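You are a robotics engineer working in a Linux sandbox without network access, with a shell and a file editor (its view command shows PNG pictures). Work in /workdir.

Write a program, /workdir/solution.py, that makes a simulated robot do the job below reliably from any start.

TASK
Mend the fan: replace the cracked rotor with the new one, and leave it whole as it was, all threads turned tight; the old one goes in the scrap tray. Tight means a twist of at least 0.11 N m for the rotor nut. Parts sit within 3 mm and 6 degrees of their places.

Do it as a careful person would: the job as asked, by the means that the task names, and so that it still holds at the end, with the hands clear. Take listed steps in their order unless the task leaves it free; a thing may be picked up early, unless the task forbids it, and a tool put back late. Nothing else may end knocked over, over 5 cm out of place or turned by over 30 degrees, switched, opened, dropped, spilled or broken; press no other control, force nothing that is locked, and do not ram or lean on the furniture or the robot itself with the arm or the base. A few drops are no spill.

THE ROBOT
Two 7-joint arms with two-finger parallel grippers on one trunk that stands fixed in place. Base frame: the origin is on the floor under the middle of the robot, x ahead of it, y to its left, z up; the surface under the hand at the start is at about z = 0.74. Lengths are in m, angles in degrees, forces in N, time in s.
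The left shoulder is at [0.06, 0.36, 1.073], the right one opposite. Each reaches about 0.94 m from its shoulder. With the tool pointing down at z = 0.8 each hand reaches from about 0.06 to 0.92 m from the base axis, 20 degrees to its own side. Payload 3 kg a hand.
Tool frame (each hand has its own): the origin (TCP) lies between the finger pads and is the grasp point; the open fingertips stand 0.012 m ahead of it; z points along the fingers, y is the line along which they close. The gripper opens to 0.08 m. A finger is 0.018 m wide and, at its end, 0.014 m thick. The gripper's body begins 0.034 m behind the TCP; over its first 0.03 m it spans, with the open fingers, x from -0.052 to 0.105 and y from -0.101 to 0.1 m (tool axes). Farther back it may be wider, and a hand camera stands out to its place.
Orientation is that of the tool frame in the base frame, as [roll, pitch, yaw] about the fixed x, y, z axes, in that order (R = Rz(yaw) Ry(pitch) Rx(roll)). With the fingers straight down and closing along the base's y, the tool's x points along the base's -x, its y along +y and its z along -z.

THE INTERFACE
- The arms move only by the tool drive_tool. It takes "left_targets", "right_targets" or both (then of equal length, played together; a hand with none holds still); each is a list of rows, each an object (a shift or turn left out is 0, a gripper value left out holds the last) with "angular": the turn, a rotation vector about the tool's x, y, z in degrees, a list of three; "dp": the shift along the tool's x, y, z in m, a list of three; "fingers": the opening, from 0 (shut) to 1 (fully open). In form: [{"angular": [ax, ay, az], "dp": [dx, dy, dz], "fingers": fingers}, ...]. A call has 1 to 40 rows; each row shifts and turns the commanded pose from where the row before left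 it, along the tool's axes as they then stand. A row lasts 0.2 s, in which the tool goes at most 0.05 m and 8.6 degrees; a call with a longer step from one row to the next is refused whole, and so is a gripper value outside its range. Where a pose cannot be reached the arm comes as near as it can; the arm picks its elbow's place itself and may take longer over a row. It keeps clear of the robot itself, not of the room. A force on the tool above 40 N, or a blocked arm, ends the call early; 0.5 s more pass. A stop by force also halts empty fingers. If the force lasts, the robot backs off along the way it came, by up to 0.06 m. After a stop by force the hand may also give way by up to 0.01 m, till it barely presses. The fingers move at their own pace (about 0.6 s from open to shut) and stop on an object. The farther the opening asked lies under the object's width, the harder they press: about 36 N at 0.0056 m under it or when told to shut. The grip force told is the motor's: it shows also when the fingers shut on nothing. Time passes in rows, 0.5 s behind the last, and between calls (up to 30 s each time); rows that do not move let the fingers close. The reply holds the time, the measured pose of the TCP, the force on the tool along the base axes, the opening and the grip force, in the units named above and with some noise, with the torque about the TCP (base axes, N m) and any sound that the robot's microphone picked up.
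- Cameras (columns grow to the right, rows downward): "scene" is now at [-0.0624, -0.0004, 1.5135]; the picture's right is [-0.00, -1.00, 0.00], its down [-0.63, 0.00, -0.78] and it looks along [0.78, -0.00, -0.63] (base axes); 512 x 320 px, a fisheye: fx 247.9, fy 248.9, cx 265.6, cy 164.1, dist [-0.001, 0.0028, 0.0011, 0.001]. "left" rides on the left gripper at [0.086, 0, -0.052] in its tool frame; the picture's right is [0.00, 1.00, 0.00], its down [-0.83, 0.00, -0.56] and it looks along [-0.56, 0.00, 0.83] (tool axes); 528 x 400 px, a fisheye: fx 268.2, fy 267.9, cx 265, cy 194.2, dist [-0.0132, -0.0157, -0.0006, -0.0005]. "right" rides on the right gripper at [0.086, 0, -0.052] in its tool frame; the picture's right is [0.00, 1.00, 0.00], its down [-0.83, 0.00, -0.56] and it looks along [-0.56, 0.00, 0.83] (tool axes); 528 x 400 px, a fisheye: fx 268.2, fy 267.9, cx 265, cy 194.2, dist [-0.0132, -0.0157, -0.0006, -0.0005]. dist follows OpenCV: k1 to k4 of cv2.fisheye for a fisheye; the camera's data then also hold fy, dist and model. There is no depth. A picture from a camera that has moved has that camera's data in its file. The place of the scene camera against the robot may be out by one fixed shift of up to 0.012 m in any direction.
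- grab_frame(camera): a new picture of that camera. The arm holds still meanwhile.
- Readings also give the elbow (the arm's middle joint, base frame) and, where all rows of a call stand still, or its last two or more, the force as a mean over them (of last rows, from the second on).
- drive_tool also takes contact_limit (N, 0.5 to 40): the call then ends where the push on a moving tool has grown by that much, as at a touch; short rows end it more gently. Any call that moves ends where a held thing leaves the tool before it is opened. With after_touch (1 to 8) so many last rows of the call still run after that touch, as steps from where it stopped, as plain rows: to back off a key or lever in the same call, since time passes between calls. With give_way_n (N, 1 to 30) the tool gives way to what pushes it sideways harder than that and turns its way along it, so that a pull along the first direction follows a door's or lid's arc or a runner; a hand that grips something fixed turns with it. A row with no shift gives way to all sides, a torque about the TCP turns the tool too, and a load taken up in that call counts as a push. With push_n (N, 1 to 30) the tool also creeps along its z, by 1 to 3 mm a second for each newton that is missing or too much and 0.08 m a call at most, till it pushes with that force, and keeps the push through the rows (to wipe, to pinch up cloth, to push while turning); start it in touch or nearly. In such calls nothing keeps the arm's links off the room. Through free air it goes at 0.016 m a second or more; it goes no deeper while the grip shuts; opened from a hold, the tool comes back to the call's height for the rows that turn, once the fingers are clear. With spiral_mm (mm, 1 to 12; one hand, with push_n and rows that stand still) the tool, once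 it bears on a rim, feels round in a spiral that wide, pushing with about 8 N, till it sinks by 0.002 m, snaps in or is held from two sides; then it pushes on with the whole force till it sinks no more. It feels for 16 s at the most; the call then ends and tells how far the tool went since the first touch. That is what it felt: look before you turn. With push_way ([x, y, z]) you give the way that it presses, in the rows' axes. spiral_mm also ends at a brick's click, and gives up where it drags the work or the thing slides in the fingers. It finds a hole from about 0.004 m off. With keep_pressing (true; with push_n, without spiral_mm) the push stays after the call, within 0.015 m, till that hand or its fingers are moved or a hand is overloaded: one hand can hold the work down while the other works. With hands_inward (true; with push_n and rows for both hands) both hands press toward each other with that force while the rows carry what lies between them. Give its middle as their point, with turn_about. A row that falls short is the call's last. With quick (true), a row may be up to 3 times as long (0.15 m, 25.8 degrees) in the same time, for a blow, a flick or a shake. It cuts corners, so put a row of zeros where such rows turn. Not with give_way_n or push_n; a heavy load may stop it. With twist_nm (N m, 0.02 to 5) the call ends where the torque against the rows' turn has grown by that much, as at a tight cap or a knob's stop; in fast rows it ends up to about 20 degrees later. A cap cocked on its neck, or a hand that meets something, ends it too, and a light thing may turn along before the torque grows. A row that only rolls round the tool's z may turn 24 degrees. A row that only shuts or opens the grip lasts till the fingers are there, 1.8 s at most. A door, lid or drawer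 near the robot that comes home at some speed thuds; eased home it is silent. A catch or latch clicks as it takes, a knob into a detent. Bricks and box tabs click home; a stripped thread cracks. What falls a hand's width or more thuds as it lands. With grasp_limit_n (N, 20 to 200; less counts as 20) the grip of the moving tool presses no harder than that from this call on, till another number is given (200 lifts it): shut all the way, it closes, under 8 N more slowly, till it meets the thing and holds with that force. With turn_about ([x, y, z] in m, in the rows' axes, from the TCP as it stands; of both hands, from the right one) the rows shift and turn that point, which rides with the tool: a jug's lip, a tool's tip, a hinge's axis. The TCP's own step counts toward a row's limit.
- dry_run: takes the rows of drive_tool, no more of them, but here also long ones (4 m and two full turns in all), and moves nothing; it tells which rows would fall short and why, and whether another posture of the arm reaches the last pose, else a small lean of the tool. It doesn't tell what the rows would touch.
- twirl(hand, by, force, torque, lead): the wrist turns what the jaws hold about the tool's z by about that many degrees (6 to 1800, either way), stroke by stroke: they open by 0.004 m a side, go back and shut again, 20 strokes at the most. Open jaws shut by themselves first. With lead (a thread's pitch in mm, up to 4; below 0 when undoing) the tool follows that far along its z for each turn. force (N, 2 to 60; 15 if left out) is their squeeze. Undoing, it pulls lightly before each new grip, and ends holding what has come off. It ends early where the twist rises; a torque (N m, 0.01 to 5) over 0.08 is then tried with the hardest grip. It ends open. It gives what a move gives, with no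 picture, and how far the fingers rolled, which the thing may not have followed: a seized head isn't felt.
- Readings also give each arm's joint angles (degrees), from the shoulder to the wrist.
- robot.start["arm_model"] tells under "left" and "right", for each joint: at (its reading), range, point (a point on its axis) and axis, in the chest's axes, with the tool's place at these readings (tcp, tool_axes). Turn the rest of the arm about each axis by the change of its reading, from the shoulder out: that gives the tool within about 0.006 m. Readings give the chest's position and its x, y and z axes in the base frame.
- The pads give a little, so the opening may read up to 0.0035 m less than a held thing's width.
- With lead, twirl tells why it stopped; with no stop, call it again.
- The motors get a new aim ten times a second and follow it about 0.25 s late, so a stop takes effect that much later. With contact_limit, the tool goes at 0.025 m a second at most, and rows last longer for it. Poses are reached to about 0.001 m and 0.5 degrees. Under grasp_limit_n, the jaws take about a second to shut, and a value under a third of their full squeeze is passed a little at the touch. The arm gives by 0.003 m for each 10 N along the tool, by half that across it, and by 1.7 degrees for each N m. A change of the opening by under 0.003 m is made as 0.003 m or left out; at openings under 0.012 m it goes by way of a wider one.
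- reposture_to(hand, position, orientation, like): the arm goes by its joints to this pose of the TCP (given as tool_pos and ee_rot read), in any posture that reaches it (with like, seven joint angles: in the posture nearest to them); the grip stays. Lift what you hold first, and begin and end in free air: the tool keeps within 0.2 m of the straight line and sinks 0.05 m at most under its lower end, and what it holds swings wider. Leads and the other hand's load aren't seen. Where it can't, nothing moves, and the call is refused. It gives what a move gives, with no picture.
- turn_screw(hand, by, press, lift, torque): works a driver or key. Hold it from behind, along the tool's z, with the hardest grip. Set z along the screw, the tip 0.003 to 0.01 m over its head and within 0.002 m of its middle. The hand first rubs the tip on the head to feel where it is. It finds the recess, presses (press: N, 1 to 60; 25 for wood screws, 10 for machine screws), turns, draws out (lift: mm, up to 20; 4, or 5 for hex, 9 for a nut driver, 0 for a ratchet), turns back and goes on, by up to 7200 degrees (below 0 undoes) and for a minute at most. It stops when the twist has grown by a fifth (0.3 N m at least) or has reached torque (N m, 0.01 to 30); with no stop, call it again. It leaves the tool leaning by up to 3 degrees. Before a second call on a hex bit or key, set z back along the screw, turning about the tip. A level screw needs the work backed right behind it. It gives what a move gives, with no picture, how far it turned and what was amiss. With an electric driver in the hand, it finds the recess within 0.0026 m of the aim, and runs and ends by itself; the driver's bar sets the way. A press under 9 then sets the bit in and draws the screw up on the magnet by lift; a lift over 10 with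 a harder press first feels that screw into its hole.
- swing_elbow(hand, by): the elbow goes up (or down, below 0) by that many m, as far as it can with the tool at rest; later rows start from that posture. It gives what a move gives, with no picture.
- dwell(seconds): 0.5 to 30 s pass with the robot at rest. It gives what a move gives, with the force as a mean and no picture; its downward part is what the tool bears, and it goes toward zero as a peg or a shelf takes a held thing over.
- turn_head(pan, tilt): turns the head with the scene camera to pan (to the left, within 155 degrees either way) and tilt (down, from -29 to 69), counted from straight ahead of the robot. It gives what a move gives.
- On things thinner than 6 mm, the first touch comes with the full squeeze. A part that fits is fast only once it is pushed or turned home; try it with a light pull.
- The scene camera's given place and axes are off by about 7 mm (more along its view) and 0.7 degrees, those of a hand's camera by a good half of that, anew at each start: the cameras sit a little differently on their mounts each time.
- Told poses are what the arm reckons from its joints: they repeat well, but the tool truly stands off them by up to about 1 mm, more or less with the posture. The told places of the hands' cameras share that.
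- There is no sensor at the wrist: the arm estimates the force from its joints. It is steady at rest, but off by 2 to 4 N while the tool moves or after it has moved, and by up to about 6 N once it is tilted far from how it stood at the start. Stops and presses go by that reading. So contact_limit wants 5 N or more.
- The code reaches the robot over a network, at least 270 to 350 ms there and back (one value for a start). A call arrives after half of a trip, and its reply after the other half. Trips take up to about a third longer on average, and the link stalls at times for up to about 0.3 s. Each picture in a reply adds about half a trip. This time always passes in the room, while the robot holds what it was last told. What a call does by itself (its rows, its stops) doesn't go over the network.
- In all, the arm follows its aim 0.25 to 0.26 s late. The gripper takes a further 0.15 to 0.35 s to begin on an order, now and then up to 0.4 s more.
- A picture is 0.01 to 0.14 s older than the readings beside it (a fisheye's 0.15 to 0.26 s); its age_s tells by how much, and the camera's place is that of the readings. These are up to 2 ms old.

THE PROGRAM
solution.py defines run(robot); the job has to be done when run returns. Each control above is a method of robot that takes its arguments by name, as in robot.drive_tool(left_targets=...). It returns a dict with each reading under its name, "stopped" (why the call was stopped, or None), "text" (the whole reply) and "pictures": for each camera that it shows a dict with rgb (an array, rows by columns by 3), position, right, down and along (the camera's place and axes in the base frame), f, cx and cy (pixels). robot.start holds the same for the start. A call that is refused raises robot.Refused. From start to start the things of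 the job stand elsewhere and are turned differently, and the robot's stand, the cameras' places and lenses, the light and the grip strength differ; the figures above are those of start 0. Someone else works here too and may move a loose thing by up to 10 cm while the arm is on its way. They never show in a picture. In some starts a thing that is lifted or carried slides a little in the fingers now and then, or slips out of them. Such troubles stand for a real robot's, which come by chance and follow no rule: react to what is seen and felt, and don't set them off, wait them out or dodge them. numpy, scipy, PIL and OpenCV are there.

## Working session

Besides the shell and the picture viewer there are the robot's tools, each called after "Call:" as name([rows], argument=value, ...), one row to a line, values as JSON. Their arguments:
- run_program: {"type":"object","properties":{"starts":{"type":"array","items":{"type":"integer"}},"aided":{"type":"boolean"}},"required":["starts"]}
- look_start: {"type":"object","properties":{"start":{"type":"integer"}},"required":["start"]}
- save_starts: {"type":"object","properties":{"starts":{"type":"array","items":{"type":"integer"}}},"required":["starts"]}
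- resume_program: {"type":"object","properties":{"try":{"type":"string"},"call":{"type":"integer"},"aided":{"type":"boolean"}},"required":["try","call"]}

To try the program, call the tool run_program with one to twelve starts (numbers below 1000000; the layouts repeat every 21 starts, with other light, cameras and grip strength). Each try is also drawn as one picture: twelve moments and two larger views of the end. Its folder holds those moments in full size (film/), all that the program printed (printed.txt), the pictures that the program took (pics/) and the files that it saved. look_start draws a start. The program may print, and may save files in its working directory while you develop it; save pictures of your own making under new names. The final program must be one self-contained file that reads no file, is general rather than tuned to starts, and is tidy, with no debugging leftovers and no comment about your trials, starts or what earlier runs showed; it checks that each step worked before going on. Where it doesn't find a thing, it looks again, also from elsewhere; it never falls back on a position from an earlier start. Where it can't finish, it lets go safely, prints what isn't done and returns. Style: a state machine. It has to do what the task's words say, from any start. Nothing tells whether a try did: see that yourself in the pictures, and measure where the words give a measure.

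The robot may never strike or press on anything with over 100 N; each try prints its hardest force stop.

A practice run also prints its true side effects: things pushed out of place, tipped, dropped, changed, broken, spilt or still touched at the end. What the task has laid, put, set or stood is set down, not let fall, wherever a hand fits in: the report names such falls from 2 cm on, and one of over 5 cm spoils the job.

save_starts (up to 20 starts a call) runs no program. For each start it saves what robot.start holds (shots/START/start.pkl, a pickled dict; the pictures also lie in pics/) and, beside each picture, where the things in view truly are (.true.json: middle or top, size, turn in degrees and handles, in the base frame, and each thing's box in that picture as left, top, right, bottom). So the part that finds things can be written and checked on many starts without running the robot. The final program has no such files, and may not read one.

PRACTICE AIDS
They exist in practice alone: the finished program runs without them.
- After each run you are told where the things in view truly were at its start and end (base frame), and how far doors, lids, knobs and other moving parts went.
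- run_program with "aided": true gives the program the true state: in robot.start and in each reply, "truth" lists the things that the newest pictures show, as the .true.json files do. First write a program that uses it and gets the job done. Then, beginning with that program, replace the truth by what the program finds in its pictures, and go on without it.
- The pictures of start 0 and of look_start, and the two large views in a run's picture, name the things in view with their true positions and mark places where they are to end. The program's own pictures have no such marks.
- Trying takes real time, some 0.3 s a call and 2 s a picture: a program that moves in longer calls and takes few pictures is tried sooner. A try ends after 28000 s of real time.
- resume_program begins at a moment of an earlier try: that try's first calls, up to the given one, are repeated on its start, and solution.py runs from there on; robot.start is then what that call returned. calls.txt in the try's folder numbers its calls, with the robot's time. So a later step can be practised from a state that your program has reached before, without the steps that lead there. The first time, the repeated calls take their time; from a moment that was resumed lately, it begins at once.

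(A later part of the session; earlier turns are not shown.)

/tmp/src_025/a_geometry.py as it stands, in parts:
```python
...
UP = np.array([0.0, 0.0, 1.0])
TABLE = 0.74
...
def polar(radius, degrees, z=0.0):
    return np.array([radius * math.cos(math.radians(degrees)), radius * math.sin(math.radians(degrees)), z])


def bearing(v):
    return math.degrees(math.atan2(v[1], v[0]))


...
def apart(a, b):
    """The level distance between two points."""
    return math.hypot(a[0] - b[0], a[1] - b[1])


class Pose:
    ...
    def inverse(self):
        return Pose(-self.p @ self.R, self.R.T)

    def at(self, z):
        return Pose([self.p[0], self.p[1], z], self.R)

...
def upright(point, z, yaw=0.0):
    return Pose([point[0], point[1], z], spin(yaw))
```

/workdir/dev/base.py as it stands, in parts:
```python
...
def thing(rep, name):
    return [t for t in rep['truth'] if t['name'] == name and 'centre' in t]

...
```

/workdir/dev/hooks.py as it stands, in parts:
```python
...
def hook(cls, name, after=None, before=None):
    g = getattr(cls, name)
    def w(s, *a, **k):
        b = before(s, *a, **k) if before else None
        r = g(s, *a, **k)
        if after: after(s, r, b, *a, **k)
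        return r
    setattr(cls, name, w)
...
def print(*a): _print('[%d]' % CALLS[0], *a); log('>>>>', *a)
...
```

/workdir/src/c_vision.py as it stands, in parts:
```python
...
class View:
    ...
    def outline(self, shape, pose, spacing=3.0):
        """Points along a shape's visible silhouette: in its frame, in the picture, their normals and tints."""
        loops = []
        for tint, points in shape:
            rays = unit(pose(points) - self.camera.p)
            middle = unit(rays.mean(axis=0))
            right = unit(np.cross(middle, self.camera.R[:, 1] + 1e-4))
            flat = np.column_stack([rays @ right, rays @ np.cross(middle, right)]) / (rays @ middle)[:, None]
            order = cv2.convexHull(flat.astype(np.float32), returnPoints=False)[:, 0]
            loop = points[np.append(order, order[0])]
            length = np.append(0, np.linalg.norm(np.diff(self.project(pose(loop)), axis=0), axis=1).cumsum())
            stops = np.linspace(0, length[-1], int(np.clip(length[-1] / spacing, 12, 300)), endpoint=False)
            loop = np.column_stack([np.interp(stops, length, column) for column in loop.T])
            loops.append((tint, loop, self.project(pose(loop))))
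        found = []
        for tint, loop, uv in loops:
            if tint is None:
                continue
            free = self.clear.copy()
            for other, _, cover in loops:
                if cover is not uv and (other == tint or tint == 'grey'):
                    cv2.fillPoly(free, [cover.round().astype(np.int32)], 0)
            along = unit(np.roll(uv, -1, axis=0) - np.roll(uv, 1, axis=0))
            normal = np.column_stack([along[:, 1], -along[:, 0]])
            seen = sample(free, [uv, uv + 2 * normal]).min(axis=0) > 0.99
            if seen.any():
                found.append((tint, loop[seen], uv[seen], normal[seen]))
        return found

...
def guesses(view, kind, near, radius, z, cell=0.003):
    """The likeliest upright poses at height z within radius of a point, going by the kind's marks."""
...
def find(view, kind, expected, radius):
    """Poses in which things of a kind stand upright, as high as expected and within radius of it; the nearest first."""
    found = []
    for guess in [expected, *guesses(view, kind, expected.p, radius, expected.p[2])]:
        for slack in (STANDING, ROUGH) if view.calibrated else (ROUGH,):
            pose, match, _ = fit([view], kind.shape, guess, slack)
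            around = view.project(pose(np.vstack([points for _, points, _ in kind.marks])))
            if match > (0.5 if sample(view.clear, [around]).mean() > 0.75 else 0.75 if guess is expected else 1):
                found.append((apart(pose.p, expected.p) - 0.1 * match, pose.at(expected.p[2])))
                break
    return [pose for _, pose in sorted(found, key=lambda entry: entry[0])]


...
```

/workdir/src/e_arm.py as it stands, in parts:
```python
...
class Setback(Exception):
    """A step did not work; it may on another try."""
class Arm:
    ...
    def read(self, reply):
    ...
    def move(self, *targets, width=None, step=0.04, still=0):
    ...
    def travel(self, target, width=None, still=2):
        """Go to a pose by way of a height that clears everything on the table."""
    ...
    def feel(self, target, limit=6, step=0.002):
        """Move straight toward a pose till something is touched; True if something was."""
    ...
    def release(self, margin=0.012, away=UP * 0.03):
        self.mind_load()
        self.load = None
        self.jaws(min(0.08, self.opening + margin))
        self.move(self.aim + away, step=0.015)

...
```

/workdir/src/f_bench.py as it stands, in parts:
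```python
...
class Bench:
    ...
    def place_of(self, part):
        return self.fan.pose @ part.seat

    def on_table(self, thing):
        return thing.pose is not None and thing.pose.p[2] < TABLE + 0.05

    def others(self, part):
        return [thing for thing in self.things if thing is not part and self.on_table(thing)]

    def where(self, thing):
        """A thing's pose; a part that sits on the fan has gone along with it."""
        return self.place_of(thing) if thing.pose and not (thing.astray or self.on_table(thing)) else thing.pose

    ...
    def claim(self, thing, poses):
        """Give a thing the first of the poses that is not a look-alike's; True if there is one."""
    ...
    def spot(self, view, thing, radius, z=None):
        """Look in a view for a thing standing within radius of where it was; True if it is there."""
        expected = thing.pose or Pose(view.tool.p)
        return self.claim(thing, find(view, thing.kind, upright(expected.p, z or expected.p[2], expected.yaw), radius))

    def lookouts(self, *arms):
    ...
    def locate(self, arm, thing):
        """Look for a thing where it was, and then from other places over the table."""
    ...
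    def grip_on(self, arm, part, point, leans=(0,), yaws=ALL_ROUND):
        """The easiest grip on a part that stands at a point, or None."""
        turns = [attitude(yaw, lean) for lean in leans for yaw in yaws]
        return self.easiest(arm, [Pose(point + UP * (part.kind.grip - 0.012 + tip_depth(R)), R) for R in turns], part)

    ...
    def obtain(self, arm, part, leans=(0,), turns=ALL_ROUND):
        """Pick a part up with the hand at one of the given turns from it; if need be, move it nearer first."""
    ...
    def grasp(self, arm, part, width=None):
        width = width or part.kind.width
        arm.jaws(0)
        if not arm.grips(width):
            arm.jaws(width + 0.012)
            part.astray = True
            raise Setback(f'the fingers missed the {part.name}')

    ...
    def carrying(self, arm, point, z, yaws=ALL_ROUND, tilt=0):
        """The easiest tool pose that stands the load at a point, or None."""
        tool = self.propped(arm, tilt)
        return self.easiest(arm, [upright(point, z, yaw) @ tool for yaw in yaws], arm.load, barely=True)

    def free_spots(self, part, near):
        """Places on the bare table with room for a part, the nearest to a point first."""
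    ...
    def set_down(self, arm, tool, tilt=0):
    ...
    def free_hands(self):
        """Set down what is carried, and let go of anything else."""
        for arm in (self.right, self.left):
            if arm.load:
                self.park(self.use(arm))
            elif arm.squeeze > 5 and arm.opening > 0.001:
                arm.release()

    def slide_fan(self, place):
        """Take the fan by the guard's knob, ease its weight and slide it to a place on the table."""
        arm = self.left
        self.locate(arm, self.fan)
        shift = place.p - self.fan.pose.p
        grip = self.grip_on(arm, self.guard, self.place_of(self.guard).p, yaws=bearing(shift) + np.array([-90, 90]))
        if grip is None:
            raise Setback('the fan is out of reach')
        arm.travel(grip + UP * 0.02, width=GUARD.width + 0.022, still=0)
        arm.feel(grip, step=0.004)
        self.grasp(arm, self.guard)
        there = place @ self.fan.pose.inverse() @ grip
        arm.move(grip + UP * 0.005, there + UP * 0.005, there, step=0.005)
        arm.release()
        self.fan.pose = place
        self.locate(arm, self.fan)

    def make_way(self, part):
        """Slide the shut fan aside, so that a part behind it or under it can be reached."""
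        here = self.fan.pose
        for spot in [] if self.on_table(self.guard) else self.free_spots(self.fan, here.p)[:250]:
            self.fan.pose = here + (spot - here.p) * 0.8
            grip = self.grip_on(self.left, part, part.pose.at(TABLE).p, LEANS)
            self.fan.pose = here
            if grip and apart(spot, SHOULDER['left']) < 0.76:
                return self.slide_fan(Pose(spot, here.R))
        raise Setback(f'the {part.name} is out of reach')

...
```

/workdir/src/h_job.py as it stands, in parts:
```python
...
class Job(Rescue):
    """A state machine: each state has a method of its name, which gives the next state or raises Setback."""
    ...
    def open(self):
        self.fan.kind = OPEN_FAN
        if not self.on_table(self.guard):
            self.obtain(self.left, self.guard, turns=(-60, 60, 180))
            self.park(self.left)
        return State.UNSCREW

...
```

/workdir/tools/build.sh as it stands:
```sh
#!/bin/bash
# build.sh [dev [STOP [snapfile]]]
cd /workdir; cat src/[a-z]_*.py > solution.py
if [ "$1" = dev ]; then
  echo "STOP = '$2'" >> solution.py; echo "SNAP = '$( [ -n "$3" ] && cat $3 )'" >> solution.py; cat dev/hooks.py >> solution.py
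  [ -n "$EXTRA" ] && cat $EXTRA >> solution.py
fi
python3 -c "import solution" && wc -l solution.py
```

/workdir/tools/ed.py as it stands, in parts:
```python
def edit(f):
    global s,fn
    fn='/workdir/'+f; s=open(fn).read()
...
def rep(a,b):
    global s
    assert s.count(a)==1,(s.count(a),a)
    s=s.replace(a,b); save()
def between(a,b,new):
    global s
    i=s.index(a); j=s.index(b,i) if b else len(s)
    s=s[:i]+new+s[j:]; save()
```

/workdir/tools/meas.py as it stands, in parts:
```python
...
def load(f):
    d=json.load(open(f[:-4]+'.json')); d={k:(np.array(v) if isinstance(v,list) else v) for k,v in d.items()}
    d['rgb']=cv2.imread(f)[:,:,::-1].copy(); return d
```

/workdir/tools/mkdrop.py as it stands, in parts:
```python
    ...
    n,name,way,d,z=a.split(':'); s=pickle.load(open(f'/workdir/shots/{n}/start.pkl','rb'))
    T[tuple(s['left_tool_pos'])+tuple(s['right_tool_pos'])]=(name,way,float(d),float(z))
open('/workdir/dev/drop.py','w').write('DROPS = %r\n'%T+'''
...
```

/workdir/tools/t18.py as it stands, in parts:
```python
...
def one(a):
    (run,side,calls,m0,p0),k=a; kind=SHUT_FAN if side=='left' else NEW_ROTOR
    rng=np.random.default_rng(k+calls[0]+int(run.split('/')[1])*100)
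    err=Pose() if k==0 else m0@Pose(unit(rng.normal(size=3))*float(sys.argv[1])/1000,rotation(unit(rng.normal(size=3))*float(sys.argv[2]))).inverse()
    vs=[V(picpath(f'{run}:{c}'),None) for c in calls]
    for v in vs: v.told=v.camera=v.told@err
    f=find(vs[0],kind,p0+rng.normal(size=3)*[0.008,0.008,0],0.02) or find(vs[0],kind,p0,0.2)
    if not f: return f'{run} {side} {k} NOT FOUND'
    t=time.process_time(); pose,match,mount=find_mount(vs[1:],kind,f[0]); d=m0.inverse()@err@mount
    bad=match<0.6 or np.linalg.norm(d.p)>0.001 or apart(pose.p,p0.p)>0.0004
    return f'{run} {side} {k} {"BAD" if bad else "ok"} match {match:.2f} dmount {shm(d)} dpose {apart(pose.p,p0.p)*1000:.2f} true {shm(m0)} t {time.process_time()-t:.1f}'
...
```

```bash
cd /workdir && python3 - <<'E'
exec(open('tools/ed.py').read())
edit('src/c_vision.py')
rep('''    found = []
    for guess in [expected, *guesses(view, kind, expected.p, radius, expected.p[2])]:
''','''    found, rises = [], (0,) if view.calibrated else (0, -0.012, 0.012)
    likely = [guess for rise in rises for guess in guesses(view, kind, expected.p, radius, expected.p[2] + rise)]
    for guess in [expected, *likely]:
''')
rep("- 0.1 * match, pose.at(expected.p[2])))","- 0.1 * match, pose))")
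edit('src/f_bench.py')
rep('''        return self.claim(thing, find(view, thing.kind, upright(expected.p, z or expected.p[2], expected.yaw), radius))
''','''        expected = upright(expected.p, z or expected.p[2], expected.yaw)
        return self.claim(thing, [pose.at(expected.p[2]) for pose in find(view, thing.kind, expected, radius)])
''')
rep('''    def others(self, part):''','''    def on_fan(self, thing):
        return thing.pose is not None and not (thing.astray or self.on_table(thing))

    def others(self, part):''')
rep("return self.place_of(thing) if thing.pose and not (thing.astray or self.on_table(thing)) else thing.pose","return self.place_of(thing) if self.on_fan(thing) else thing.pose")
between('''    def slide_fan(''','''        arm.release()
        self.fan.pose = place''','''    def slide_fan(self, place):
        """Slide the fan to a place by the guard's knob or the rotor's hub; with all clips on, ease its weight too."""
        arm, handle = self.left, next(filter(self.on_fan, (self.guard, self.new, self.old)), None)
        self.locate(arm, self.fan)
        yaws = bearing(place.p - self.fan.pose.p) + np.array([-90, 90])
        grip = handle and self.grip_on(arm, handle, self.place_of(handle).p, yaws=yaws)
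        if grip is None:
            raise Setback('the fan offers no grip within reach')
        arm.travel(grip + UP * 0.03, width=handle.kind.width + 0.022, still=0)
        arm.feel(grip, step=0.004)
        self.grasp(arm, handle)
        there, ease = place @ self.fan.pose.inverse() @ grip, UP * 0.005 * all(map(self.on_fan, self.clips))
        arm.move(grip + ease, there + ease, there, step=0.005)
''')
rep('''Slide the shut fan aside''','''Slide the fan aside''')
rep("for spot in [] if self.on_table(self.guard) else self.free_spots(self.fan, here.p)[:250]:","for spot in self.free_spots(self.fan, here.p)[:250]:")
E
sed -i 's/pose,match,mount=find_mount(vs\[1:\],kind,f\[0\])/pose,match,mount=find_mount(vs[1:],kind,f[0].at(TABLE))/; s/unit(rng.normal(size=3))\*float(sys.argv\[1\])/unit(rng.normal(size=3)*[1,1,2.5])*float(sys.argv[1])/; s/Pool(8)/Pool(2)/' tools/t18.py
OMP_NUM_THREADS=1 timeout 570 python3 tools/t18.py 19 0.3 2>&1 | cut -c1-200 | tail -30
```

```text
147 cases
021/102 right 2 BAD match 1.00 dmount [-0.97  0.15 -0.34] [ 0.01  0.19 -0.07] dpose 0.18 true [  1.99  -0.32 -11.16] [0.08 0.38 0.06] t 1.1
021/103 right 1 BAD match 1.00 dmount [-0.79 -1.4  -0.3 ] [-0.25  0.19 -0.22] dpose 0.05 true [ 2.47 -0.75 -3.28] [-0.44  0.16  0.06] t 1.1
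021/103 right 2 BAD match 1.00 dmount [ 0.22 -1.51 -0.3 ] [-0.27 -0.11  0.25] dpose 0.08 true [ 2.47 -0.75 -3.28] [-0.44  0.16  0.06] t 1.1
021/107 right 2 BAD match 1.00 dmount [-1.34  0.1   0.15] [ 0.02  0.26 -0.07] dpose 0.01 true [ 0.82 -0.77  5.01] [-0.01  0.28  0.17] t 1.1
021/109 right 0 NOT FOUND
021/109 right 1 NOT FOUND
021/109 right 2 NOT FOUND
021/110 right 1 BAD match 0.99 dmount [-1.29 -0.62  0.01] [-0.1   0.27 -0.16] dpose 0.04 true [ 3.8  -4.94  2.89] [0.03 0.41 0.19] t 1.0
022/10 left 0 ok match 0.83 dmount [-0.09 -0.18 -0.05] [-0.05  0.03 -0.01] dpose 0.04 true [-1.07  3.19  0.25] [-0.44 -0.01  0.01] t 1.5
022/10 left 1 ok match 0.83 dmount [-0.23 -0.3  -0.09] [-0.09  0.07 -0.08] dpose 0.05 true [-1.07  3.19  0.25] [-0.44 -0.01  0.01] t 1.5
022/10 left 2 ok match 0.82 dmount [ 0.02 -0.31 -0.09] [-0.1  -0.01  0.03] dpose 0.04 true [-1.07  3.19  0.25] [-0.44 -0.01  0.01] t 1.5
022/10 right 0 ok match 1.00 dmount [-0.22 -0.11 -0.28] [-0.03  0.07 -0.09] dpose 0.13 true [-0.68 -1.79 -8.47] [ 0.19  0.05 -0.13] t 1.1
022/10 right 1 ok match 1.00 dmount [-0.63 -0.14 -0.28] [-0.03  0.19 -0.25] dpose 0.35 true [-0.68 -1.79 -8.47] [ 0.19  0.05 -0.13] t 1.1
022/10 right 2 ok match 1.00 dmount [-0.75  0.09 -0.23] [ 0.01  0.22 -0.28] dpose 0.40 true [-0.68 -1.79 -8.47] [ 0.19  0.05 -0.13] t 1.1
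022/12 right 1 BAD match 0.99 dmount [-1.33  0.13  0.04] [ 0.03  0.25 -0.05] dpose 0.03 true [-1.41  1.92  1.25] [0.01 0.2  0.16] t 1.1
022/5 right 2 BAD match 0.99 dmount [-0.96 -0.76 -0.3 ] [-0.14  0.22 -0.2 ] dpose 0.03 true [ 1.61 -4.1  -7.57] [0.05 0.16 0.08] t 1.1
022/6 right 1 BAD match 0.99 dmount [-1.22  0.74 -0.12] [ 0.11  0.23 -0.04] dpose 0.02 true [-4.37 -0.4  -7.19] [ 0.18 -0.01  0.09] t 1.1
025/117 left 0 BAD match 0.83 dmount [ 0.05  3.24 12.57] [-0.15  0.23  0.19] dpose 1.39 true [0. 0. 0.] [0. 0. 0.] t 1.6
025/117 left 1 NOT FOUND
025/117 left 2 BAD match 0.83 dmount [-0.38  3.26 12.57] [-0.14  0.37 -0.01] dpose 1.40 true [0. 0. 0.] [0. 0. 0.] t 1.6
sizes [0.0, 0.7, 0.7, 1.2, 1.3, 1.4, 1.6, 2.2, 2.2, 2.3, 2.7, 3.0, 3.0, 3.3, 3.4, 3.4, 3.5, 3.6, 3.6, 3.8, 3.9, 4.2, 4.2, 4.3, 4.4, 4.5, 5.0, 5.1, 5.1, 5.2, 5.5, 5.5, 5.6, 5.6, 5.8, 6.0, 6.2, 6.7, 6.7
```

```bash
cd /workdir && grep -B12 "mount right" runs/021_start109/log.txt | grep spot | cut -c1-120; cat tools/mkdrop.py | head -12
cat > tools/mknear.py <<'E'
# mknear.py start:part:bearing:dist ... -> dev/near.py
import sys,pickle
D={}
for a in sys.argv[1:]:
    s,p,b,d=a.split(':'); st=pickle.load(open(f'/workdir/shots/{s}/start.pkl','rb'))
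    D[tuple(st['left_tool_pos'])+tuple(st['right_tool_pos'])]=(p,float(b),float(d))
open('/workdir/dev/near.py','w').write('NEARS = %r\n'%D+'''
_init = Job.__init__
def __init__(s, robot):
    global NEAR
    _init(s, robot)
    NEAR = NEARS[min(NEARS, key=lambda k: np.linalg.norm(np.array(k) - [*robot.start['left_tool_pos'], *robot.start['right_tool_pos']]))]
Job.__init__ = __init__
def stage(s, part):
    global NEAR
    _, b, d = NEAR; NEAR = None; arm = s.left
    s.locate(arm, s.fan); s.obtain(arm, part)
    for r in np.arange(d + 0.03, 0.3, 0.005):
        tool = s.carrying(arm, s.fan.pose.p + polar(r, b), TABLE)
        if tool: break
    s.set_down(arm, tool)
    s.slide_fan(s.fan.pose + polar(r - d + 0.004, b))
    print('STAGED', part.name, b, round(r, 3), round(apart(part.pose.p, s.fan.pose.p), 3))
hook(Job, 'screw', before=lambda s: NEAR and NEAR[0] == 'nut' and stage(s, s.nut))
hook(Job, 'close', before=lambda s: NEAR and NEAR[0] == 'guard' and stage(s, s.guard))
hook(Job, 'push_on', before=lambda s, c: NEAR and NEAR[0] == 'clip%d' % s.clips.index(c) and stage(s, c))
hook(Job, 'scrap', before=lambda s: NEAR and NEAR[0] == 'old' and stage(s, s.old))
''')
E
python3 tools/mknear.py 0:nut:90:0.085 1:nut:170:0.085 2:nut:-70:0.085 13:nut:60:0.085 5:nut:20:0.085 6:clip0:80:0.085 7:clip0:-30:0.085 11:clip1:160:0.085 15:clip1:-100:0.085 3:clip2:40:0.085 8:guard:90:0.165 4:clip1:180:0.085 && EXTRA=dev/near.py tools/build.sh dev
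```

```text
      spot cracked rotor True [ 0.6047 -0.0957  0.74  ] yaw 29.7 tilt 0.0 q 0.98
# mkdrop.py start:name:in|out:dist:zmin ... -> dev/drop.py
import sys,pickle
T={}
for a in sys.argv[1:]:
    n,name,way,d,z=a.split(':'); s=pickle.load(open(f'/workdir/shots/{n}/start.pkl','rb'))
    T[tuple(s['left_tool_pos'])+tuple(s['right_tool_pos'])]=(name,way,float(d),float(z))
open('/workdir/dev/drop.py','w').write('DROPS = %r\n'%T+'''
_init, _move = Job.__init__, Arm.move
def __init__(s, robot):
    global JOB, DROP
    _init(s, robot); JOB = s
    DROP = DROPS[min(DROPS, key=lambda k: np.linalg.norm(np.array(k) - [*robot.start['left_tool_pos'], *robot.start['right_tool_pos']]))]
1713 solution.py
```

Call:
run_program(starts=[0,1,2,13,5,6,7,11,15,3,8,4], aided=true)

```text
start 0: the program ran to its end; ended at 1393 s after 477 calls; force stops 0; side effects: none; picture: runs/027_start0/film.png
truly, at the start (base frame, m): new rotor middle [0.751, -0.03, 0.754], turned 89.0 degrees; front fan guard middle [0.699, 0.15, 0.901], turned -90.0 degrees; rotor nut middle [0.71, 0.15, 0.891], turned -90.0 degrees; guard clip middle [0.611, 0.15, 0.89], turned -90.0 degrees; guard clip middle [0.76, 0.064, 0.89], turned -90.0 degrees; guard clip middle [0.76, 0.236, 0.89], turned -90.0 degrees; cracked rotor middle [0.71, 0.143, 0.866], turned -90.0 degrees; scrap tray top [0.805, -0.25, 0.744], turned -90.0 degrees; scrap tray middle [0.805, -0.25, 0.752], turned -90.0 degrees; little desk fan middle [0.699, 0.15, 0.816], turned -90.0 degrees
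truly, at the end (base frame, m): new rotor middle [0.715, 0.147, 0.866], turned -20.0 degrees; front fan guard middle [0.697, 0.15, 0.901], turned -86.0 degrees; rotor nut middle [0.708, 0.15, 0.891], turned 86.0 degrees; guard clip middle [0.61, 0.142, 0.89], turned -79.0 degrees; guard clip middle [0.765, 0.069, 0.89], turned -66.0 degrees; guard clip middle [0.751, 0.24, 0.89], turned 76.0 degrees; cracked rotor middle [0.803, -0.258, 0.758], turned -105.0 degrees; scrap tray top [0.805, -0.25, 0.744], turned -90.0 degrees; little desk fan middle [0.698, 0.149, 0.816], turned -85.0 degrees
[81] While trying to pull the clips off: the clip slipped out of the fingers.
[284] STAGED nut 90.0 0.155 0.095
[477] The fan is mended and the cracked rotor is in the tray.

start 1: the program ran to its end; ended at 1263 s after 440 calls; force stops 1, the hardest at 40 N; side effects: none; picture: runs/027_start1/film.png
truly, at the start (base frame, m): new rotor middle [0.775, -0.111, 0.754], turned 13.0 degrees; front fan guard middle [0.749, 0.1, 0.901], turned -90.0 degrees; rotor nut middle [0.76, 0.1, 0.891], turned -90.0 degrees; guard clip middle [0.661, 0.1, 0.89], turned -90.0 degrees; guard clip middle [0.81, 0.014, 0.89], turned -90.0 degrees; guard clip middle [0.81, 0.186, 0.89], turned -90.0 degrees; cracked rotor middle [0.76, 0.093, 0.866], turned -90.0 degrees; scrap tray top [0.855, -0.3, 0.744], turned -90.0 degrees; little desk fan middle [0.749, 0.1, 0.816], turned -90.0 degrees
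truly, at the end (base frame, m): new rotor middle [0.76, 0.108, 0.866], turned 83.0 degrees; front fan guard middle [0.747, 0.1, 0.901], turned -85.0 degrees; rotor nut middle [0.759, 0.101, 0.891], turned -8.0 degrees; guard clip middle [0.661, 0.092, 0.89], turned -140.0 degrees; guard clip middle [0.816, 0.02, 0.89], turned 63.0 degrees; guard clip middle [0.801, 0.191, 0.89], turned -106.0 degrees; cracked rotor middle [0.85, -0.307, 0.758], turned -120.0 degrees; scrap tray top [0.855, -0.3, 0.744], turned -90.0 degrees
[229] STAGED nut 170.0 0.16 0.088
[240] While trying to turn the nut on tight: the left arm stopped: stopped in row 13 (left hand): the force on the tool passed its limit at 40 N (the readings are from after the stop); the commanded pose is now the measured one.
[440] The fan is mended and the cracked rotor is in the tray.

start 2: the program ran to its end; ended at 640 s after 210 calls; force stops 0; side effects: fn nut is still touched; picture: runs/027_start2/film.png
truly, at the start (base frame, m): new rotor middle [0.755, -0.098, 0.754], turned 177.0 degrees; front fan guard middle [0.699, 0.1, 0.901], turned -90.0 degrees; rotor nut middle [0.71, 0.1, 0.891], turned -90.0 degrees; guard clip middle [0.611, 0.1, 0.89], turned -90.0 degrees; guard clip middle [0.76, 0.014, 0.89], turned -90.0 degrees; guard clip middle [0.76, 0.186, 0.89], turned -90.0 degrees; cracked rotor middle [0.71, 0.093, 0.866], turned -90.0 degrees; scrap tray top [0.805, -0.3, 0.744], turned -90.0 degrees; little desk fan middle [0.699, 0.1, 0.816], turned -90.0 degrees
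truly, at the end (base frame, m): new rotor middle [0.704, 0.103, 0.866], turned 151.0 degrees; front fan guard middle [0.655, 0.558, 0.763], turned -15.0 degrees; rotor nut middle [0.662, 0.289, 0.771], turned 157.0 degrees; guard clip middle [0.66, 0.408, 0.749], turned -134.0 degrees; guard clip middle [0.663, 0.349, 0.749], turned -43.0 degrees; guard clip middle [0.721, 0.351, 0.749], turned 73.0 degrees; cracked rotor middle [0.803, -0.308, 0.758], turned -104.0 degrees; scrap tray top [0.805, -0.3, 0.744], turned -90.0 degrees; little desk fan middle [0.699, 0.1, 0.816], turned -89.0 degrees; scrap tray middle [0.805, -0.3, 0.752], turned -90.0 degrees
[210] Traceback (most recent call last):
  File "solution.py", line 1688, in run
    job.run(state)
    ~~~~~~~^^^^^^^
  File "solution.py", line 1600, in run
    state = getattr(self, state.name.lower())()
  File "solution.py", line 1645, in w
    b = before(s, *a, **k) if before else None
        ~~~~~~^^^^^^^^^^^^
  File "solution.py", line 1710, in <lambda>
    hook(Job, 'screw', before=lambda s: NEAR and NEAR[0] == 'nut' and stage(s, s.nut))
                                                                      ~~~~~^^^^^^^^^^
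  File "solution.py", line 1707, in stage
    s.set_down(arm, tool)
    ~~~~~~~~~~^^^^^^^^^^^
  File "solution.py", line 1107, in set_down
    part, place = arm.load, tool @ self.propped(arm, tilt).inverse()
                            ~~~~~^~~~~~~~~~~~~~~~~~~~~~~~~~~~~~~~~~~
TypeError: unsupported operand type(s) for @: 'NoneType' and 'Pose'

start 13: the program ran to its end; ended at 1297 s after 499 calls; force stops 0; side effects: none; picture: runs/027_start13/film.png
truly, at the start (base frame, m): new rotor middle [0.745, 0.056, 0.754], turned -79.0 degrees; front fan guard middle [0.749, 0.25, 0.901], turned -90.0 degrees; rotor nut middle [0.76, 0.25, 0.891], turned -90.0 degrees; guard clip middle [0.661, 0.25, 0.89], turned -90.0 degrees; guard clip middle [0.81, 0.164, 0.89], turned -90.0 degrees; guard clip middle [0.81, 0.336, 0.89], turned -90.0 degrees; cracked rotor middle [0.76, 0.243, 0.866], turned -90.0 degrees; scrap tray top [0.855, -0.15, 0.744], turned -90.0 degrees
truly, at the end (base frame, m): new rotor middle [0.768, 0.248, 0.866], turned -14.0 degrees; front fan guard middle [0.749, 0.251, 0.901], turned -97.0 degrees; rotor nut middle [0.761, 0.25, 0.891], turned -96.0 degrees; guard clip middle [0.663, 0.262, 0.89], turned -143.0 degrees; guard clip middle [0.8, 0.159, 0.89], turned 106.0 degrees; guard clip middle [0.821, 0.329, 0.89], turned 96.0 degrees; cracked rotor middle [0.858, -0.158, 0.758], turned -74.0 degrees; scrap tray top [0.855, -0.15, 0.744], turned -90.0 degrees; little desk fan middle [0.751, 0.251, 0.816], turned -97.0 degrees
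[204] STAGED nut 60.0 0.17 0.102
[220] While trying to turn the nut on tight: the nut is out of reach.
[236] While trying to turn the nut on tight: the nut is out of reach.
[252] While trying to turn the nut on tight: the nut is out of reach.
[268] While trying to turn the nut on tight: the nut is out of reach.
[284] While trying to turn the nut on tight: the nut is out of reach.
[499] The fan is mended and the cracked rotor is in the tray.

start 5: the program ran to its end; ended at 603 s after 190 calls; force stops 0; side effects: fn nut is still touched; picture: runs/027_start5/film.png
truly, at the start (base frame, m): new rotor middle [0.697, 0.005, 0.754], turned -99.0 degrees; front fan guard middle [0.699, 0.2, 0.901], turned -90.0 degrees; rotor nut middle [0.71, 0.2, 0.891], turned -90.0 degrees; guard clip middle [0.611, 0.2, 0.89], turned -90.0 degrees; guard clip middle [0.76, 0.114, 0.89], turned -90.0 degrees; guard clip middle [0.76, 0.286, 0.89], turned -90.0 degrees; cracked rotor middle [0.71, 0.193, 0.866], turned -90.0 degrees; scrap tray top [0.805, -0.2, 0.744], turned -90.0 degrees; little desk fan middle [0.699, 0.2, 0.816], turned -90.0 degrees; scrap tray middle [0.805, -0.2, 0.752], turned -90.0 degrees
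truly, at the end (base frame, m): new rotor middle [0.704, 0.204, 0.866], turned 151.0 degrees; front fan guard middle [0.657, 0.659, 0.763], turned -15.0 degrees; rotor nut middle [0.662, 0.389, 0.771], turned 174.0 degrees; guard clip middle [0.662, 0.509, 0.749], turned -120.0 degrees; guard clip middle [0.66, 0.449, 0.749], turned -6.0 degrees; guard clip middle [0.721, 0.451, 0.749], turned -10.0 degrees; cracked rotor middle [0.799, -0.202, 0.758], turned -164.0 degrees; scrap tray top [0.805, -0.2, 0.744], turned -90.0 degrees; little desk fan middle [0.699, 0.201, 0.816], turned -89.0 degrees
[190] Traceback (most recent call last):
  File "solution.py", line 1688, in run
    job.run(state)
    ~~~~~~~^^^^^^^
  File "solution.py", line 1600, in run
    state = getattr(self, state.name.lower())()
  File "solution.py", line 1645, in w
    b = before(s, *a, **k) if before else None
        ~~~~~~^^^^^^^^^^^^
  File "solution.py", line 1710, in <lambda>
    hook(Job, 'screw', before=lambda s: NEAR and NEAR[0] == 'nut' and stage(s, s.nut))
                                                                      ~~~~~^^^^^^^^^^
  File "solution.py", line 1707, in stage
    s.set_down(arm, tool)
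    ~~~~~~~~~~^^^^^^^^^^^
  File "solution.py", line 1107, in set_down
    part, place = arm.load, tool @ self.propped(arm, tilt).inverse()
                            ~~~~~^~~~~~~~~~~~~~~~~~~~~~~~~~~~~~~~~~~
TypeError: unsupported operand type(s) for @: 'NoneType' and 'Pose'

start 6: the program ran to its end; ended at 1235 s after 462 calls; force stops 0; side effects: none; picture: runs/027_start6/film.png
truly, at the start (base frame, m): new rotor middle [0.695, -0.092, 0.754], turned 88.0 degrees; front fan guard middle [0.749, 0.1, 0.901], turned -90.0 degrees; rotor nut middle [0.76, 0.1, 0.891], turned -90.0 degrees; guard clip middle [0.661, 0.1, 0.89], turned -90.0 degrees; guard clip middle [0.81, 0.014, 0.89], turned -90.0 degrees; guard clip middle [0.81, 0.186, 0.89], turned -90.0 degrees; cracked rotor middle [0.76, 0.093, 0.866], turned -90.0 degrees; scrap tray top [0.855, -0.3, 0.744], turned -90.0 degrees; little desk fan middle [0.749, 0.1, 0.816], turned -90.0 degrees; scrap tray middle [0.855, -0.3, 0.752], turned -90.0 degrees
truly, at the end (base frame, m): new rotor middle [0.767, 0.114, 0.866], turned 30.0 degrees; front fan guard middle [0.749, 0.112, 0.901], turned -91.0 degrees; rotor nut middle [0.761, 0.111, 0.891], turned -34.0 degrees; guard clip middle [0.662, 0.113, 0.89], turned -33.0 degrees; guard clip middle [0.809, 0.025, 0.89], turned 84.0 degrees; guard clip middle [0.811, 0.196, 0.89], turned 115.0 degrees; cracked rotor middle [0.851, -0.307, 0.758], turned -120.0 degrees; scrap tray top [0.855, -0.3, 0.744], turned -90.0 degrees
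[276] STAGED clip 80.0 0.19 0.096
[306] While trying to press the clips home: the fan is not to be seen.
[462] The fan is mended and the cracked rotor is in the tray.

start 7: the program ran to its end; ended at 864 s after 263 calls; force stops 0; side effects: fn clip1 is still touched; picture: runs/027_start7/film.png
truly, at the start (base frame, m): new rotor middle [0.817, -0.01, 0.754], turned -73.0 degrees; front fan guard middle [0.699, 0.2, 0.901], turned -90.0 degrees; rotor nut middle [0.71, 0.2, 0.891], turned -90.0 degrees; guard clip middle [0.611, 0.2, 0.89], turned -90.0 degrees; guard clip middle [0.76, 0.114, 0.89], turned -90.0 degrees; guard clip middle [0.76, 0.286, 0.89], turned -90.0 degrees; cracked rotor middle [0.71, 0.193, 0.866], turned -90.0 degrees; scrap tray top [0.805, -0.2, 0.744], turned -90.0 degrees; little desk fan middle [0.699, 0.2, 0.816], turned -90.0 degrees
truly, at the end (base frame, m): new rotor middle [0.71, 0.195, 0.866], turned -90.0 degrees; front fan guard middle [0.699, 0.202, 0.901], turned -91.0 degrees; rotor nut middle [0.71, 0.202, 0.891], turned -173.0 degrees; guard clip middle [0.66, 0.509, 0.749], turned -120.0 degrees; guard clip middle [0.662, 0.451, 0.77], turned -28.0 degrees; guard clip middle [0.721, 0.471, 0.749], turned -15.0 degrees; cracked rotor middle [0.798, -0.202, 0.758], turned -165.0 degrees; scrap tray top [0.805, -0.2, 0.744], turned -90.0 degrees; little desk fan middle [0.699, 0.202, 0.816], turned -91.0 degrees; fan leaflet middle [1.039, 0.2, 0.873], turned -97.0 degrees
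[263] ttr(self, state.name.lower())()
  File "solution.py", line 1646, in w
    r = g(s, *a, **k)
  File "solution.py", line 1522, in clip
    self.push_on(clip)
    ~~~~~~~~~~~~^^^^^^
  File "solution.py", line 1645, in w
    b = before(s, *a, **k) if before else None
        ~~~~~~^^^^^^^^^^^^
  File "solution.py", line 1712, in <lambda>
    hook(Job, 'push_on', before=lambda s, c: NEAR and NEAR[0] == 'clip%d' % s.clips.index(c) and stage(s, c))
                                                                                                 ~~~~~^^^^^^
  File "solution.py", line 1707, in stage
    s.set_down(arm, tool)
    ~~~~~~~~~~^^^^^^^^^^^
  File "solution.py", line 1107, in set_down
    part, place = arm.load, tool @ self.propped(arm, tilt).inverse()
                            ~~~~~^~~~~~~~~~~~~~~~~~~~~~~~~~~~~~~~~~~
TypeError: unsupported operand type(s) for @: 'NoneType' and 'Pose'

start 11: the program ran to its end; ended at 1579 s after 548 calls; force stops 5, the hardest at 147 N; side effects: fn body was pushed out of place; picture: runs/027_start11/film.png
truly, at the start (base frame, m): new rotor middle [0.804, -0.042, 0.754], turned 179.0 degrees; front fan guard middle [0.749, 0.15, 0.901], turned -90.0 degrees; rotor nut middle [0.76, 0.15, 0.891], turned -90.0 degrees; guard clip middle [0.661, 0.15, 0.89], turned -90.0 degrees; guard clip middle [0.81, 0.064, 0.89], turned -90.0 degrees; guard clip middle [0.81, 0.236, 0.89], turned -90.0 degrees; cracked rotor middle [0.76, 0.143, 0.866], turned -90.0 degrees; scrap tray top [0.855, -0.25, 0.744], turned -90.0 degrees; little desk fan middle [0.749, 0.15, 0.816], turned -90.0 degrees
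truly, at the end (base frame, m): new rotor middle [0.701, 0.126, 0.866], turned -180.0 degrees; front fan guard middle [0.752, 0.174, 0.898], turned -94.0 degrees; rotor nut middle [0.708, 0.126, 0.891], turned 12.0 degrees; guard clip middle [0.78, 0.392, 0.749], turned -75.0 degrees; guard clip middle [0.678, 0.045, 0.748], turned -110.0 degrees; guard clip middle [0.615, 0.2, 0.749], turned -46.0 degrees; cracked rotor middle [0.848, -0.253, 0.758], turned -165.0 degrees; scrap tray top [0.855, -0.25, 0.744], turned -90.0 degrees; little desk fan middle [0.699, 0.121, 0.816], turned -62.0 degrees
[147] While trying to take the nut off: the nut slipped out of the fingers.
[405] STAGED clip 160.0 0.155 0.099
[425] While trying to press the clips home: the clip is out of reach.
[441] While trying to press the clips home: the clip is out of reach.
[471] While trying to press the clips home: the fan is not to be seen.
[497] While trying to press the clips home: the left arm stopped: stopped in row 13 (left hand): the force on the tool passed its limit at 129 N (the readings are from after the stop); the commanded pose is now the measured one.
[505] While trying to press the clips home: the left arm stopped: stopped in row 13 (left hand): the force on the tool passed its limit at 147 N (the readings are from after the stop); the commanded pose is now the measured one.
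[513] While trying to press the clips home: the left arm stopped: stopped in row 13 (left hand): the force on the tool passed its limit at 113 N (the readings are from after the stop); the commanded pose is now the measured one.
[521] While trying to press the clips home: the left arm stopped: stopped in row 13 (left hand): the force on the tool passed its limit at 144 N (the readings are from after the stop); the commanded pose is now the measured one.
[529] While trying to press the clips home: the left arm stopped: stopped in row 13 (left hand): the force on the tool passed its limit at 142 N (the readings are from after the stop); the commanded pose is now the measured one.
[547] While withdrawing: the fan is not to be seen.
[548] Not done: press the clips home; lay the cracked rotor in the scrap tray.

start 15: the program ran to its end; ended at 1093 s after 365 calls; force stops 0; side effects: none; picture: runs/027_start15/film.png
truly, at the start (base frame, m): new rotor middle [0.716, -0.016, 0.754], turned 98.0 degrees; front fan guard middle [0.749, 0.2, 0.901], turned -90.0 degrees; rotor nut middle [0.76, 0.2, 0.891], turned -90.0 degrees; guard clip middle [0.661, 0.2, 0.89], turned -90.0 degrees; guard clip middle [0.81, 0.114, 0.89], turned -90.0 degrees; guard clip middle [0.81, 0.286, 0.89], turned -90.0 degrees; cracked rotor middle [0.76, 0.193, 0.866], turned -90.0 degrees; scrap tray top [0.855, -0.2, 0.744], turned -90.0 degrees; little desk fan middle [0.749, 0.2, 0.816], turned -90.0 degrees
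truly, at the end (base frame, m): new rotor middle [0.753, 0.202, 0.866], turned 148.0 degrees; front fan guard middle [0.747, 0.199, 0.901], turned -92.0 degrees; rotor nut middle [0.759, 0.198, 0.891], turned -41.0 degrees; guard clip middle [0.66, 0.203, 0.89], turned -62.0 degrees; guard clip middle [0.804, 0.11, 0.89], turned -75.0 degrees; guard clip middle [0.813, 0.281, 0.89], turned 23.0 degrees; cracked rotor middle [0.856, -0.193, 0.758], turned 105.0 degrees; scrap tray top [0.855, -0.2, 0.744], turned -90.0 degrees; little desk fan middle [0.748, 0.199, 0.816], turned -93.0 degrees
[89] While trying to pull the clips off: the clip slipped out of the fingers.
[285] While trying to press the clips home: the clip is no longer where it was.
[365] The fan is mended and the cracked rotor is in the tray.

start 3: the program ran to its end; ended at 982 s after 323 calls; force stops 0; side effects: fn clip0 is still touched; picture: runs/027_start3/film.png
truly, at the start (base frame, m): new rotor middle [0.755, -0.103, 0.754], turned 121.0 degrees; front fan guard middle [0.699, 0.1, 0.901], turned -90.0 degrees; rotor nut middle [0.71, 0.1, 0.891], turned -90.0 degrees; guard clip middle [0.611, 0.1, 0.89], turned -90.0 degrees; guard clip middle [0.76, 0.014, 0.89], turned -90.0 degrees; guard clip middle [0.76, 0.186, 0.89], turned -90.0 degrees; cracked rotor middle [0.71, 0.093, 0.866], turned -90.0 degrees; scrap tray top [0.805, -0.3, 0.744], turned -90.0 degrees; little desk fan middle [0.699, 0.1, 0.816], turned -90.0 degrees
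truly, at the end (base frame, m): new rotor middle [0.701, 0.101, 0.866], turned 147.0 degrees; front fan guard middle [0.696, 0.097, 0.901], turned -94.0 degrees; rotor nut middle [0.708, 0.097, 0.891], turned 179.0 degrees; guard clip middle [0.661, 0.287, 0.769], turned -133.0 degrees; guard clip middle [0.752, 0.009, 0.89], turned -106.0 degrees; cracked rotor middle [0.805, -0.308, 0.758], turned -105.0 degrees; scrap tray top [0.805, -0.3, 0.744], turned -90.0 degrees; little desk fan middle [0.697, 0.098, 0.816], turned -93.0 degrees; fan leaflet middle [1.002, 0.144, 0.873], turned -100.0 degrees; scrap tray middle [0.805, -0.3, 0.752], turned -90.0 degrees
[323] ttr(self, state.name.lower())()
  File "solution.py", line 1646, in w
    r = g(s, *a, **k)
  File "solution.py", line 1522, in clip
    self.push_on(clip)
    ~~~~~~~~~~~~^^^^^^
  File "solution.py", line 1645, in w
    b = before(s, *a, **k) if before else None
        ~~~~~~^^^^^^^^^^^^
  File "solution.py", line 1712, in <lambda>
    hook(Job, 'push_on', before=lambda s, c: NEAR and NEAR[0] == 'clip%d' % s.clips.index(c) and stage(s, c))
                                                                                                 ~~~~~^^^^^^
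  File "solution.py", line 1707, in stage
    s.set_down(arm, tool)
    ~~~~~~~~~~^^^^^^^^^^^
  File "solution.py", line 1107, in set_down
    part, place = arm.load, tool @ self.propped(arm, tilt).inverse()
                            ~~~~~^~~~~~~~~~~~~~~~~~~~~~~~~~~~~~~~~~~
TypeError: unsupported operand type(s) for @: 'NoneType' and 'Pose'

start 8: the program ran to its end; ended at 1131 s after 402 calls; force stops 0; side effects: none; picture: runs/027_start8/film.png
truly, at the start (base frame, m): new rotor middle [0.843, -0.075, 0.754], turned -93.0 degrees; front fan guard middle [0.699, 0.15, 0.901], turned -90.0 degrees; rotor nut middle [0.71, 0.15, 0.891], turned -90.0 degrees; guard clip middle [0.611, 0.15, 0.89], turned -90.0 degrees; guard clip middle [0.76, 0.064, 0.89], turned -90.0 degrees; guard clip middle [0.76, 0.236, 0.89], turned -90.0 degrees; cracked rotor middle [0.71, 0.143, 0.866], turned -90.0 degrees; scrap tray top [0.805, -0.25, 0.744], turned -90.0 degrees; little desk fan middle [0.699, 0.15, 0.816], turned -90.0 degrees
truly, at the end (base frame, m): new rotor middle [0.71, 0.152, 0.866], turned -92.0 degrees; front fan guard middle [0.698, 0.158, 0.901], turned -90.0 degrees; rotor nut middle [0.71, 0.16, 0.891], turned 180.0 degrees; guard clip middle [0.611, 0.159, 0.89], turned -49.0 degrees; guard clip middle [0.759, 0.074, 0.89], turned -72.0 degrees; guard clip middle [0.759, 0.245, 0.89], turned 58.0 degrees; cracked rotor middle [0.801, -0.258, 0.758], turned -105.0 degrees; scrap tray top [0.805, -0.25, 0.744], turned -90.0 degrees; little desk fan middle [0.699, 0.159, 0.816], turned -90.0 degrees
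[117] While trying to lift the guard off: the guard slipped out of the fingers.
[284] STAGED guard 90.0 0.195 0.175
[402] The fan is mended and the cracked rotor is in the tray.

start 4: the program ran to its end; ended at 991 s after 320 calls; force stops 0; side effects: fn clip2 is still touched; picture: runs/027_start4/film.png
truly, at the start (base frame, m): new rotor middle [0.896, 0.136, 0.754], turned 177.0 degrees; front fan guard middle [0.699, 0.25, 0.901], turned -90.0 degrees; rotor nut middle [0.71, 0.25, 0.891], turned -90.0 degrees; guard clip middle [0.611, 0.25, 0.89], turned -90.0 degrees; guard clip middle [0.76, 0.164, 0.89], turned -90.0 degrees; guard clip middle [0.76, 0.336, 0.89], turned -90.0 degrees; cracked rotor middle [0.71, 0.243, 0.866], turned -90.0 degrees; scrap tray top [0.805, -0.15, 0.744], turned -90.0 degrees; little desk fan middle [0.699, 0.25, 0.816], turned -90.0 degrees
truly, at the end (base frame, m): new rotor middle [0.702, 0.259, 0.866], turned 145.0 degrees; front fan guard middle [0.697, 0.255, 0.901], turned -94.0 degrees; rotor nut middle [0.709, 0.255, 0.891], turned -175.0 degrees; guard clip middle [0.661, 0.448, 0.749], turned -119.0 degrees; guard clip middle [0.753, 0.166, 0.89], turned -76.0 degrees; guard clip middle [0.72, 0.514, 0.769], turned -1.0 degrees; cracked rotor middle [0.601, -0.097, 0.754], turned -105.0 degrees; scrap tray top [0.805, -0.15, 0.744], turned -90.0 degrees; little desk fan middle [0.698, 0.255, 0.816], turned -93.0 degrees
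[320] ttr(self, state.name.lower())()
  File "solution.py", line 1646, in w
    r = g(s, *a, **k)
  File "solution.py", line 1522, in clip
    self.push_on(clip)
    ~~~~~~~~~~~~^^^^^^
  File "solution.py", line 1645, in w
    b = before(s, *a, **k) if before else None
        ~~~~~~^^^^^^^^^^^^
  File "solution.py", line 1712, in <lambda>
    hook(Job, 'push_on', before=lambda s, c: NEAR and NEAR[0] == 'clip%d' % s.clips.index(c) and stage(s, c))
                                                                                                 ~~~~~^^^^^^
  File "solution.py", line 1707, in stage
    s.set_down(arm, tool)
    ~~~~~~~~~~^^^^^^^^^^^
  File "solution.py", line 1107, in set_down
    part, place = arm.load, tool @ self.propped(arm, tilt).inverse()
                            ~~~~~^~~~~~~~~~~~~~~~~~~~~~~~~~~~~~~~~~~
TypeError: unsupported operand type(s) for @: 'NoneType' and 'Pose'
```

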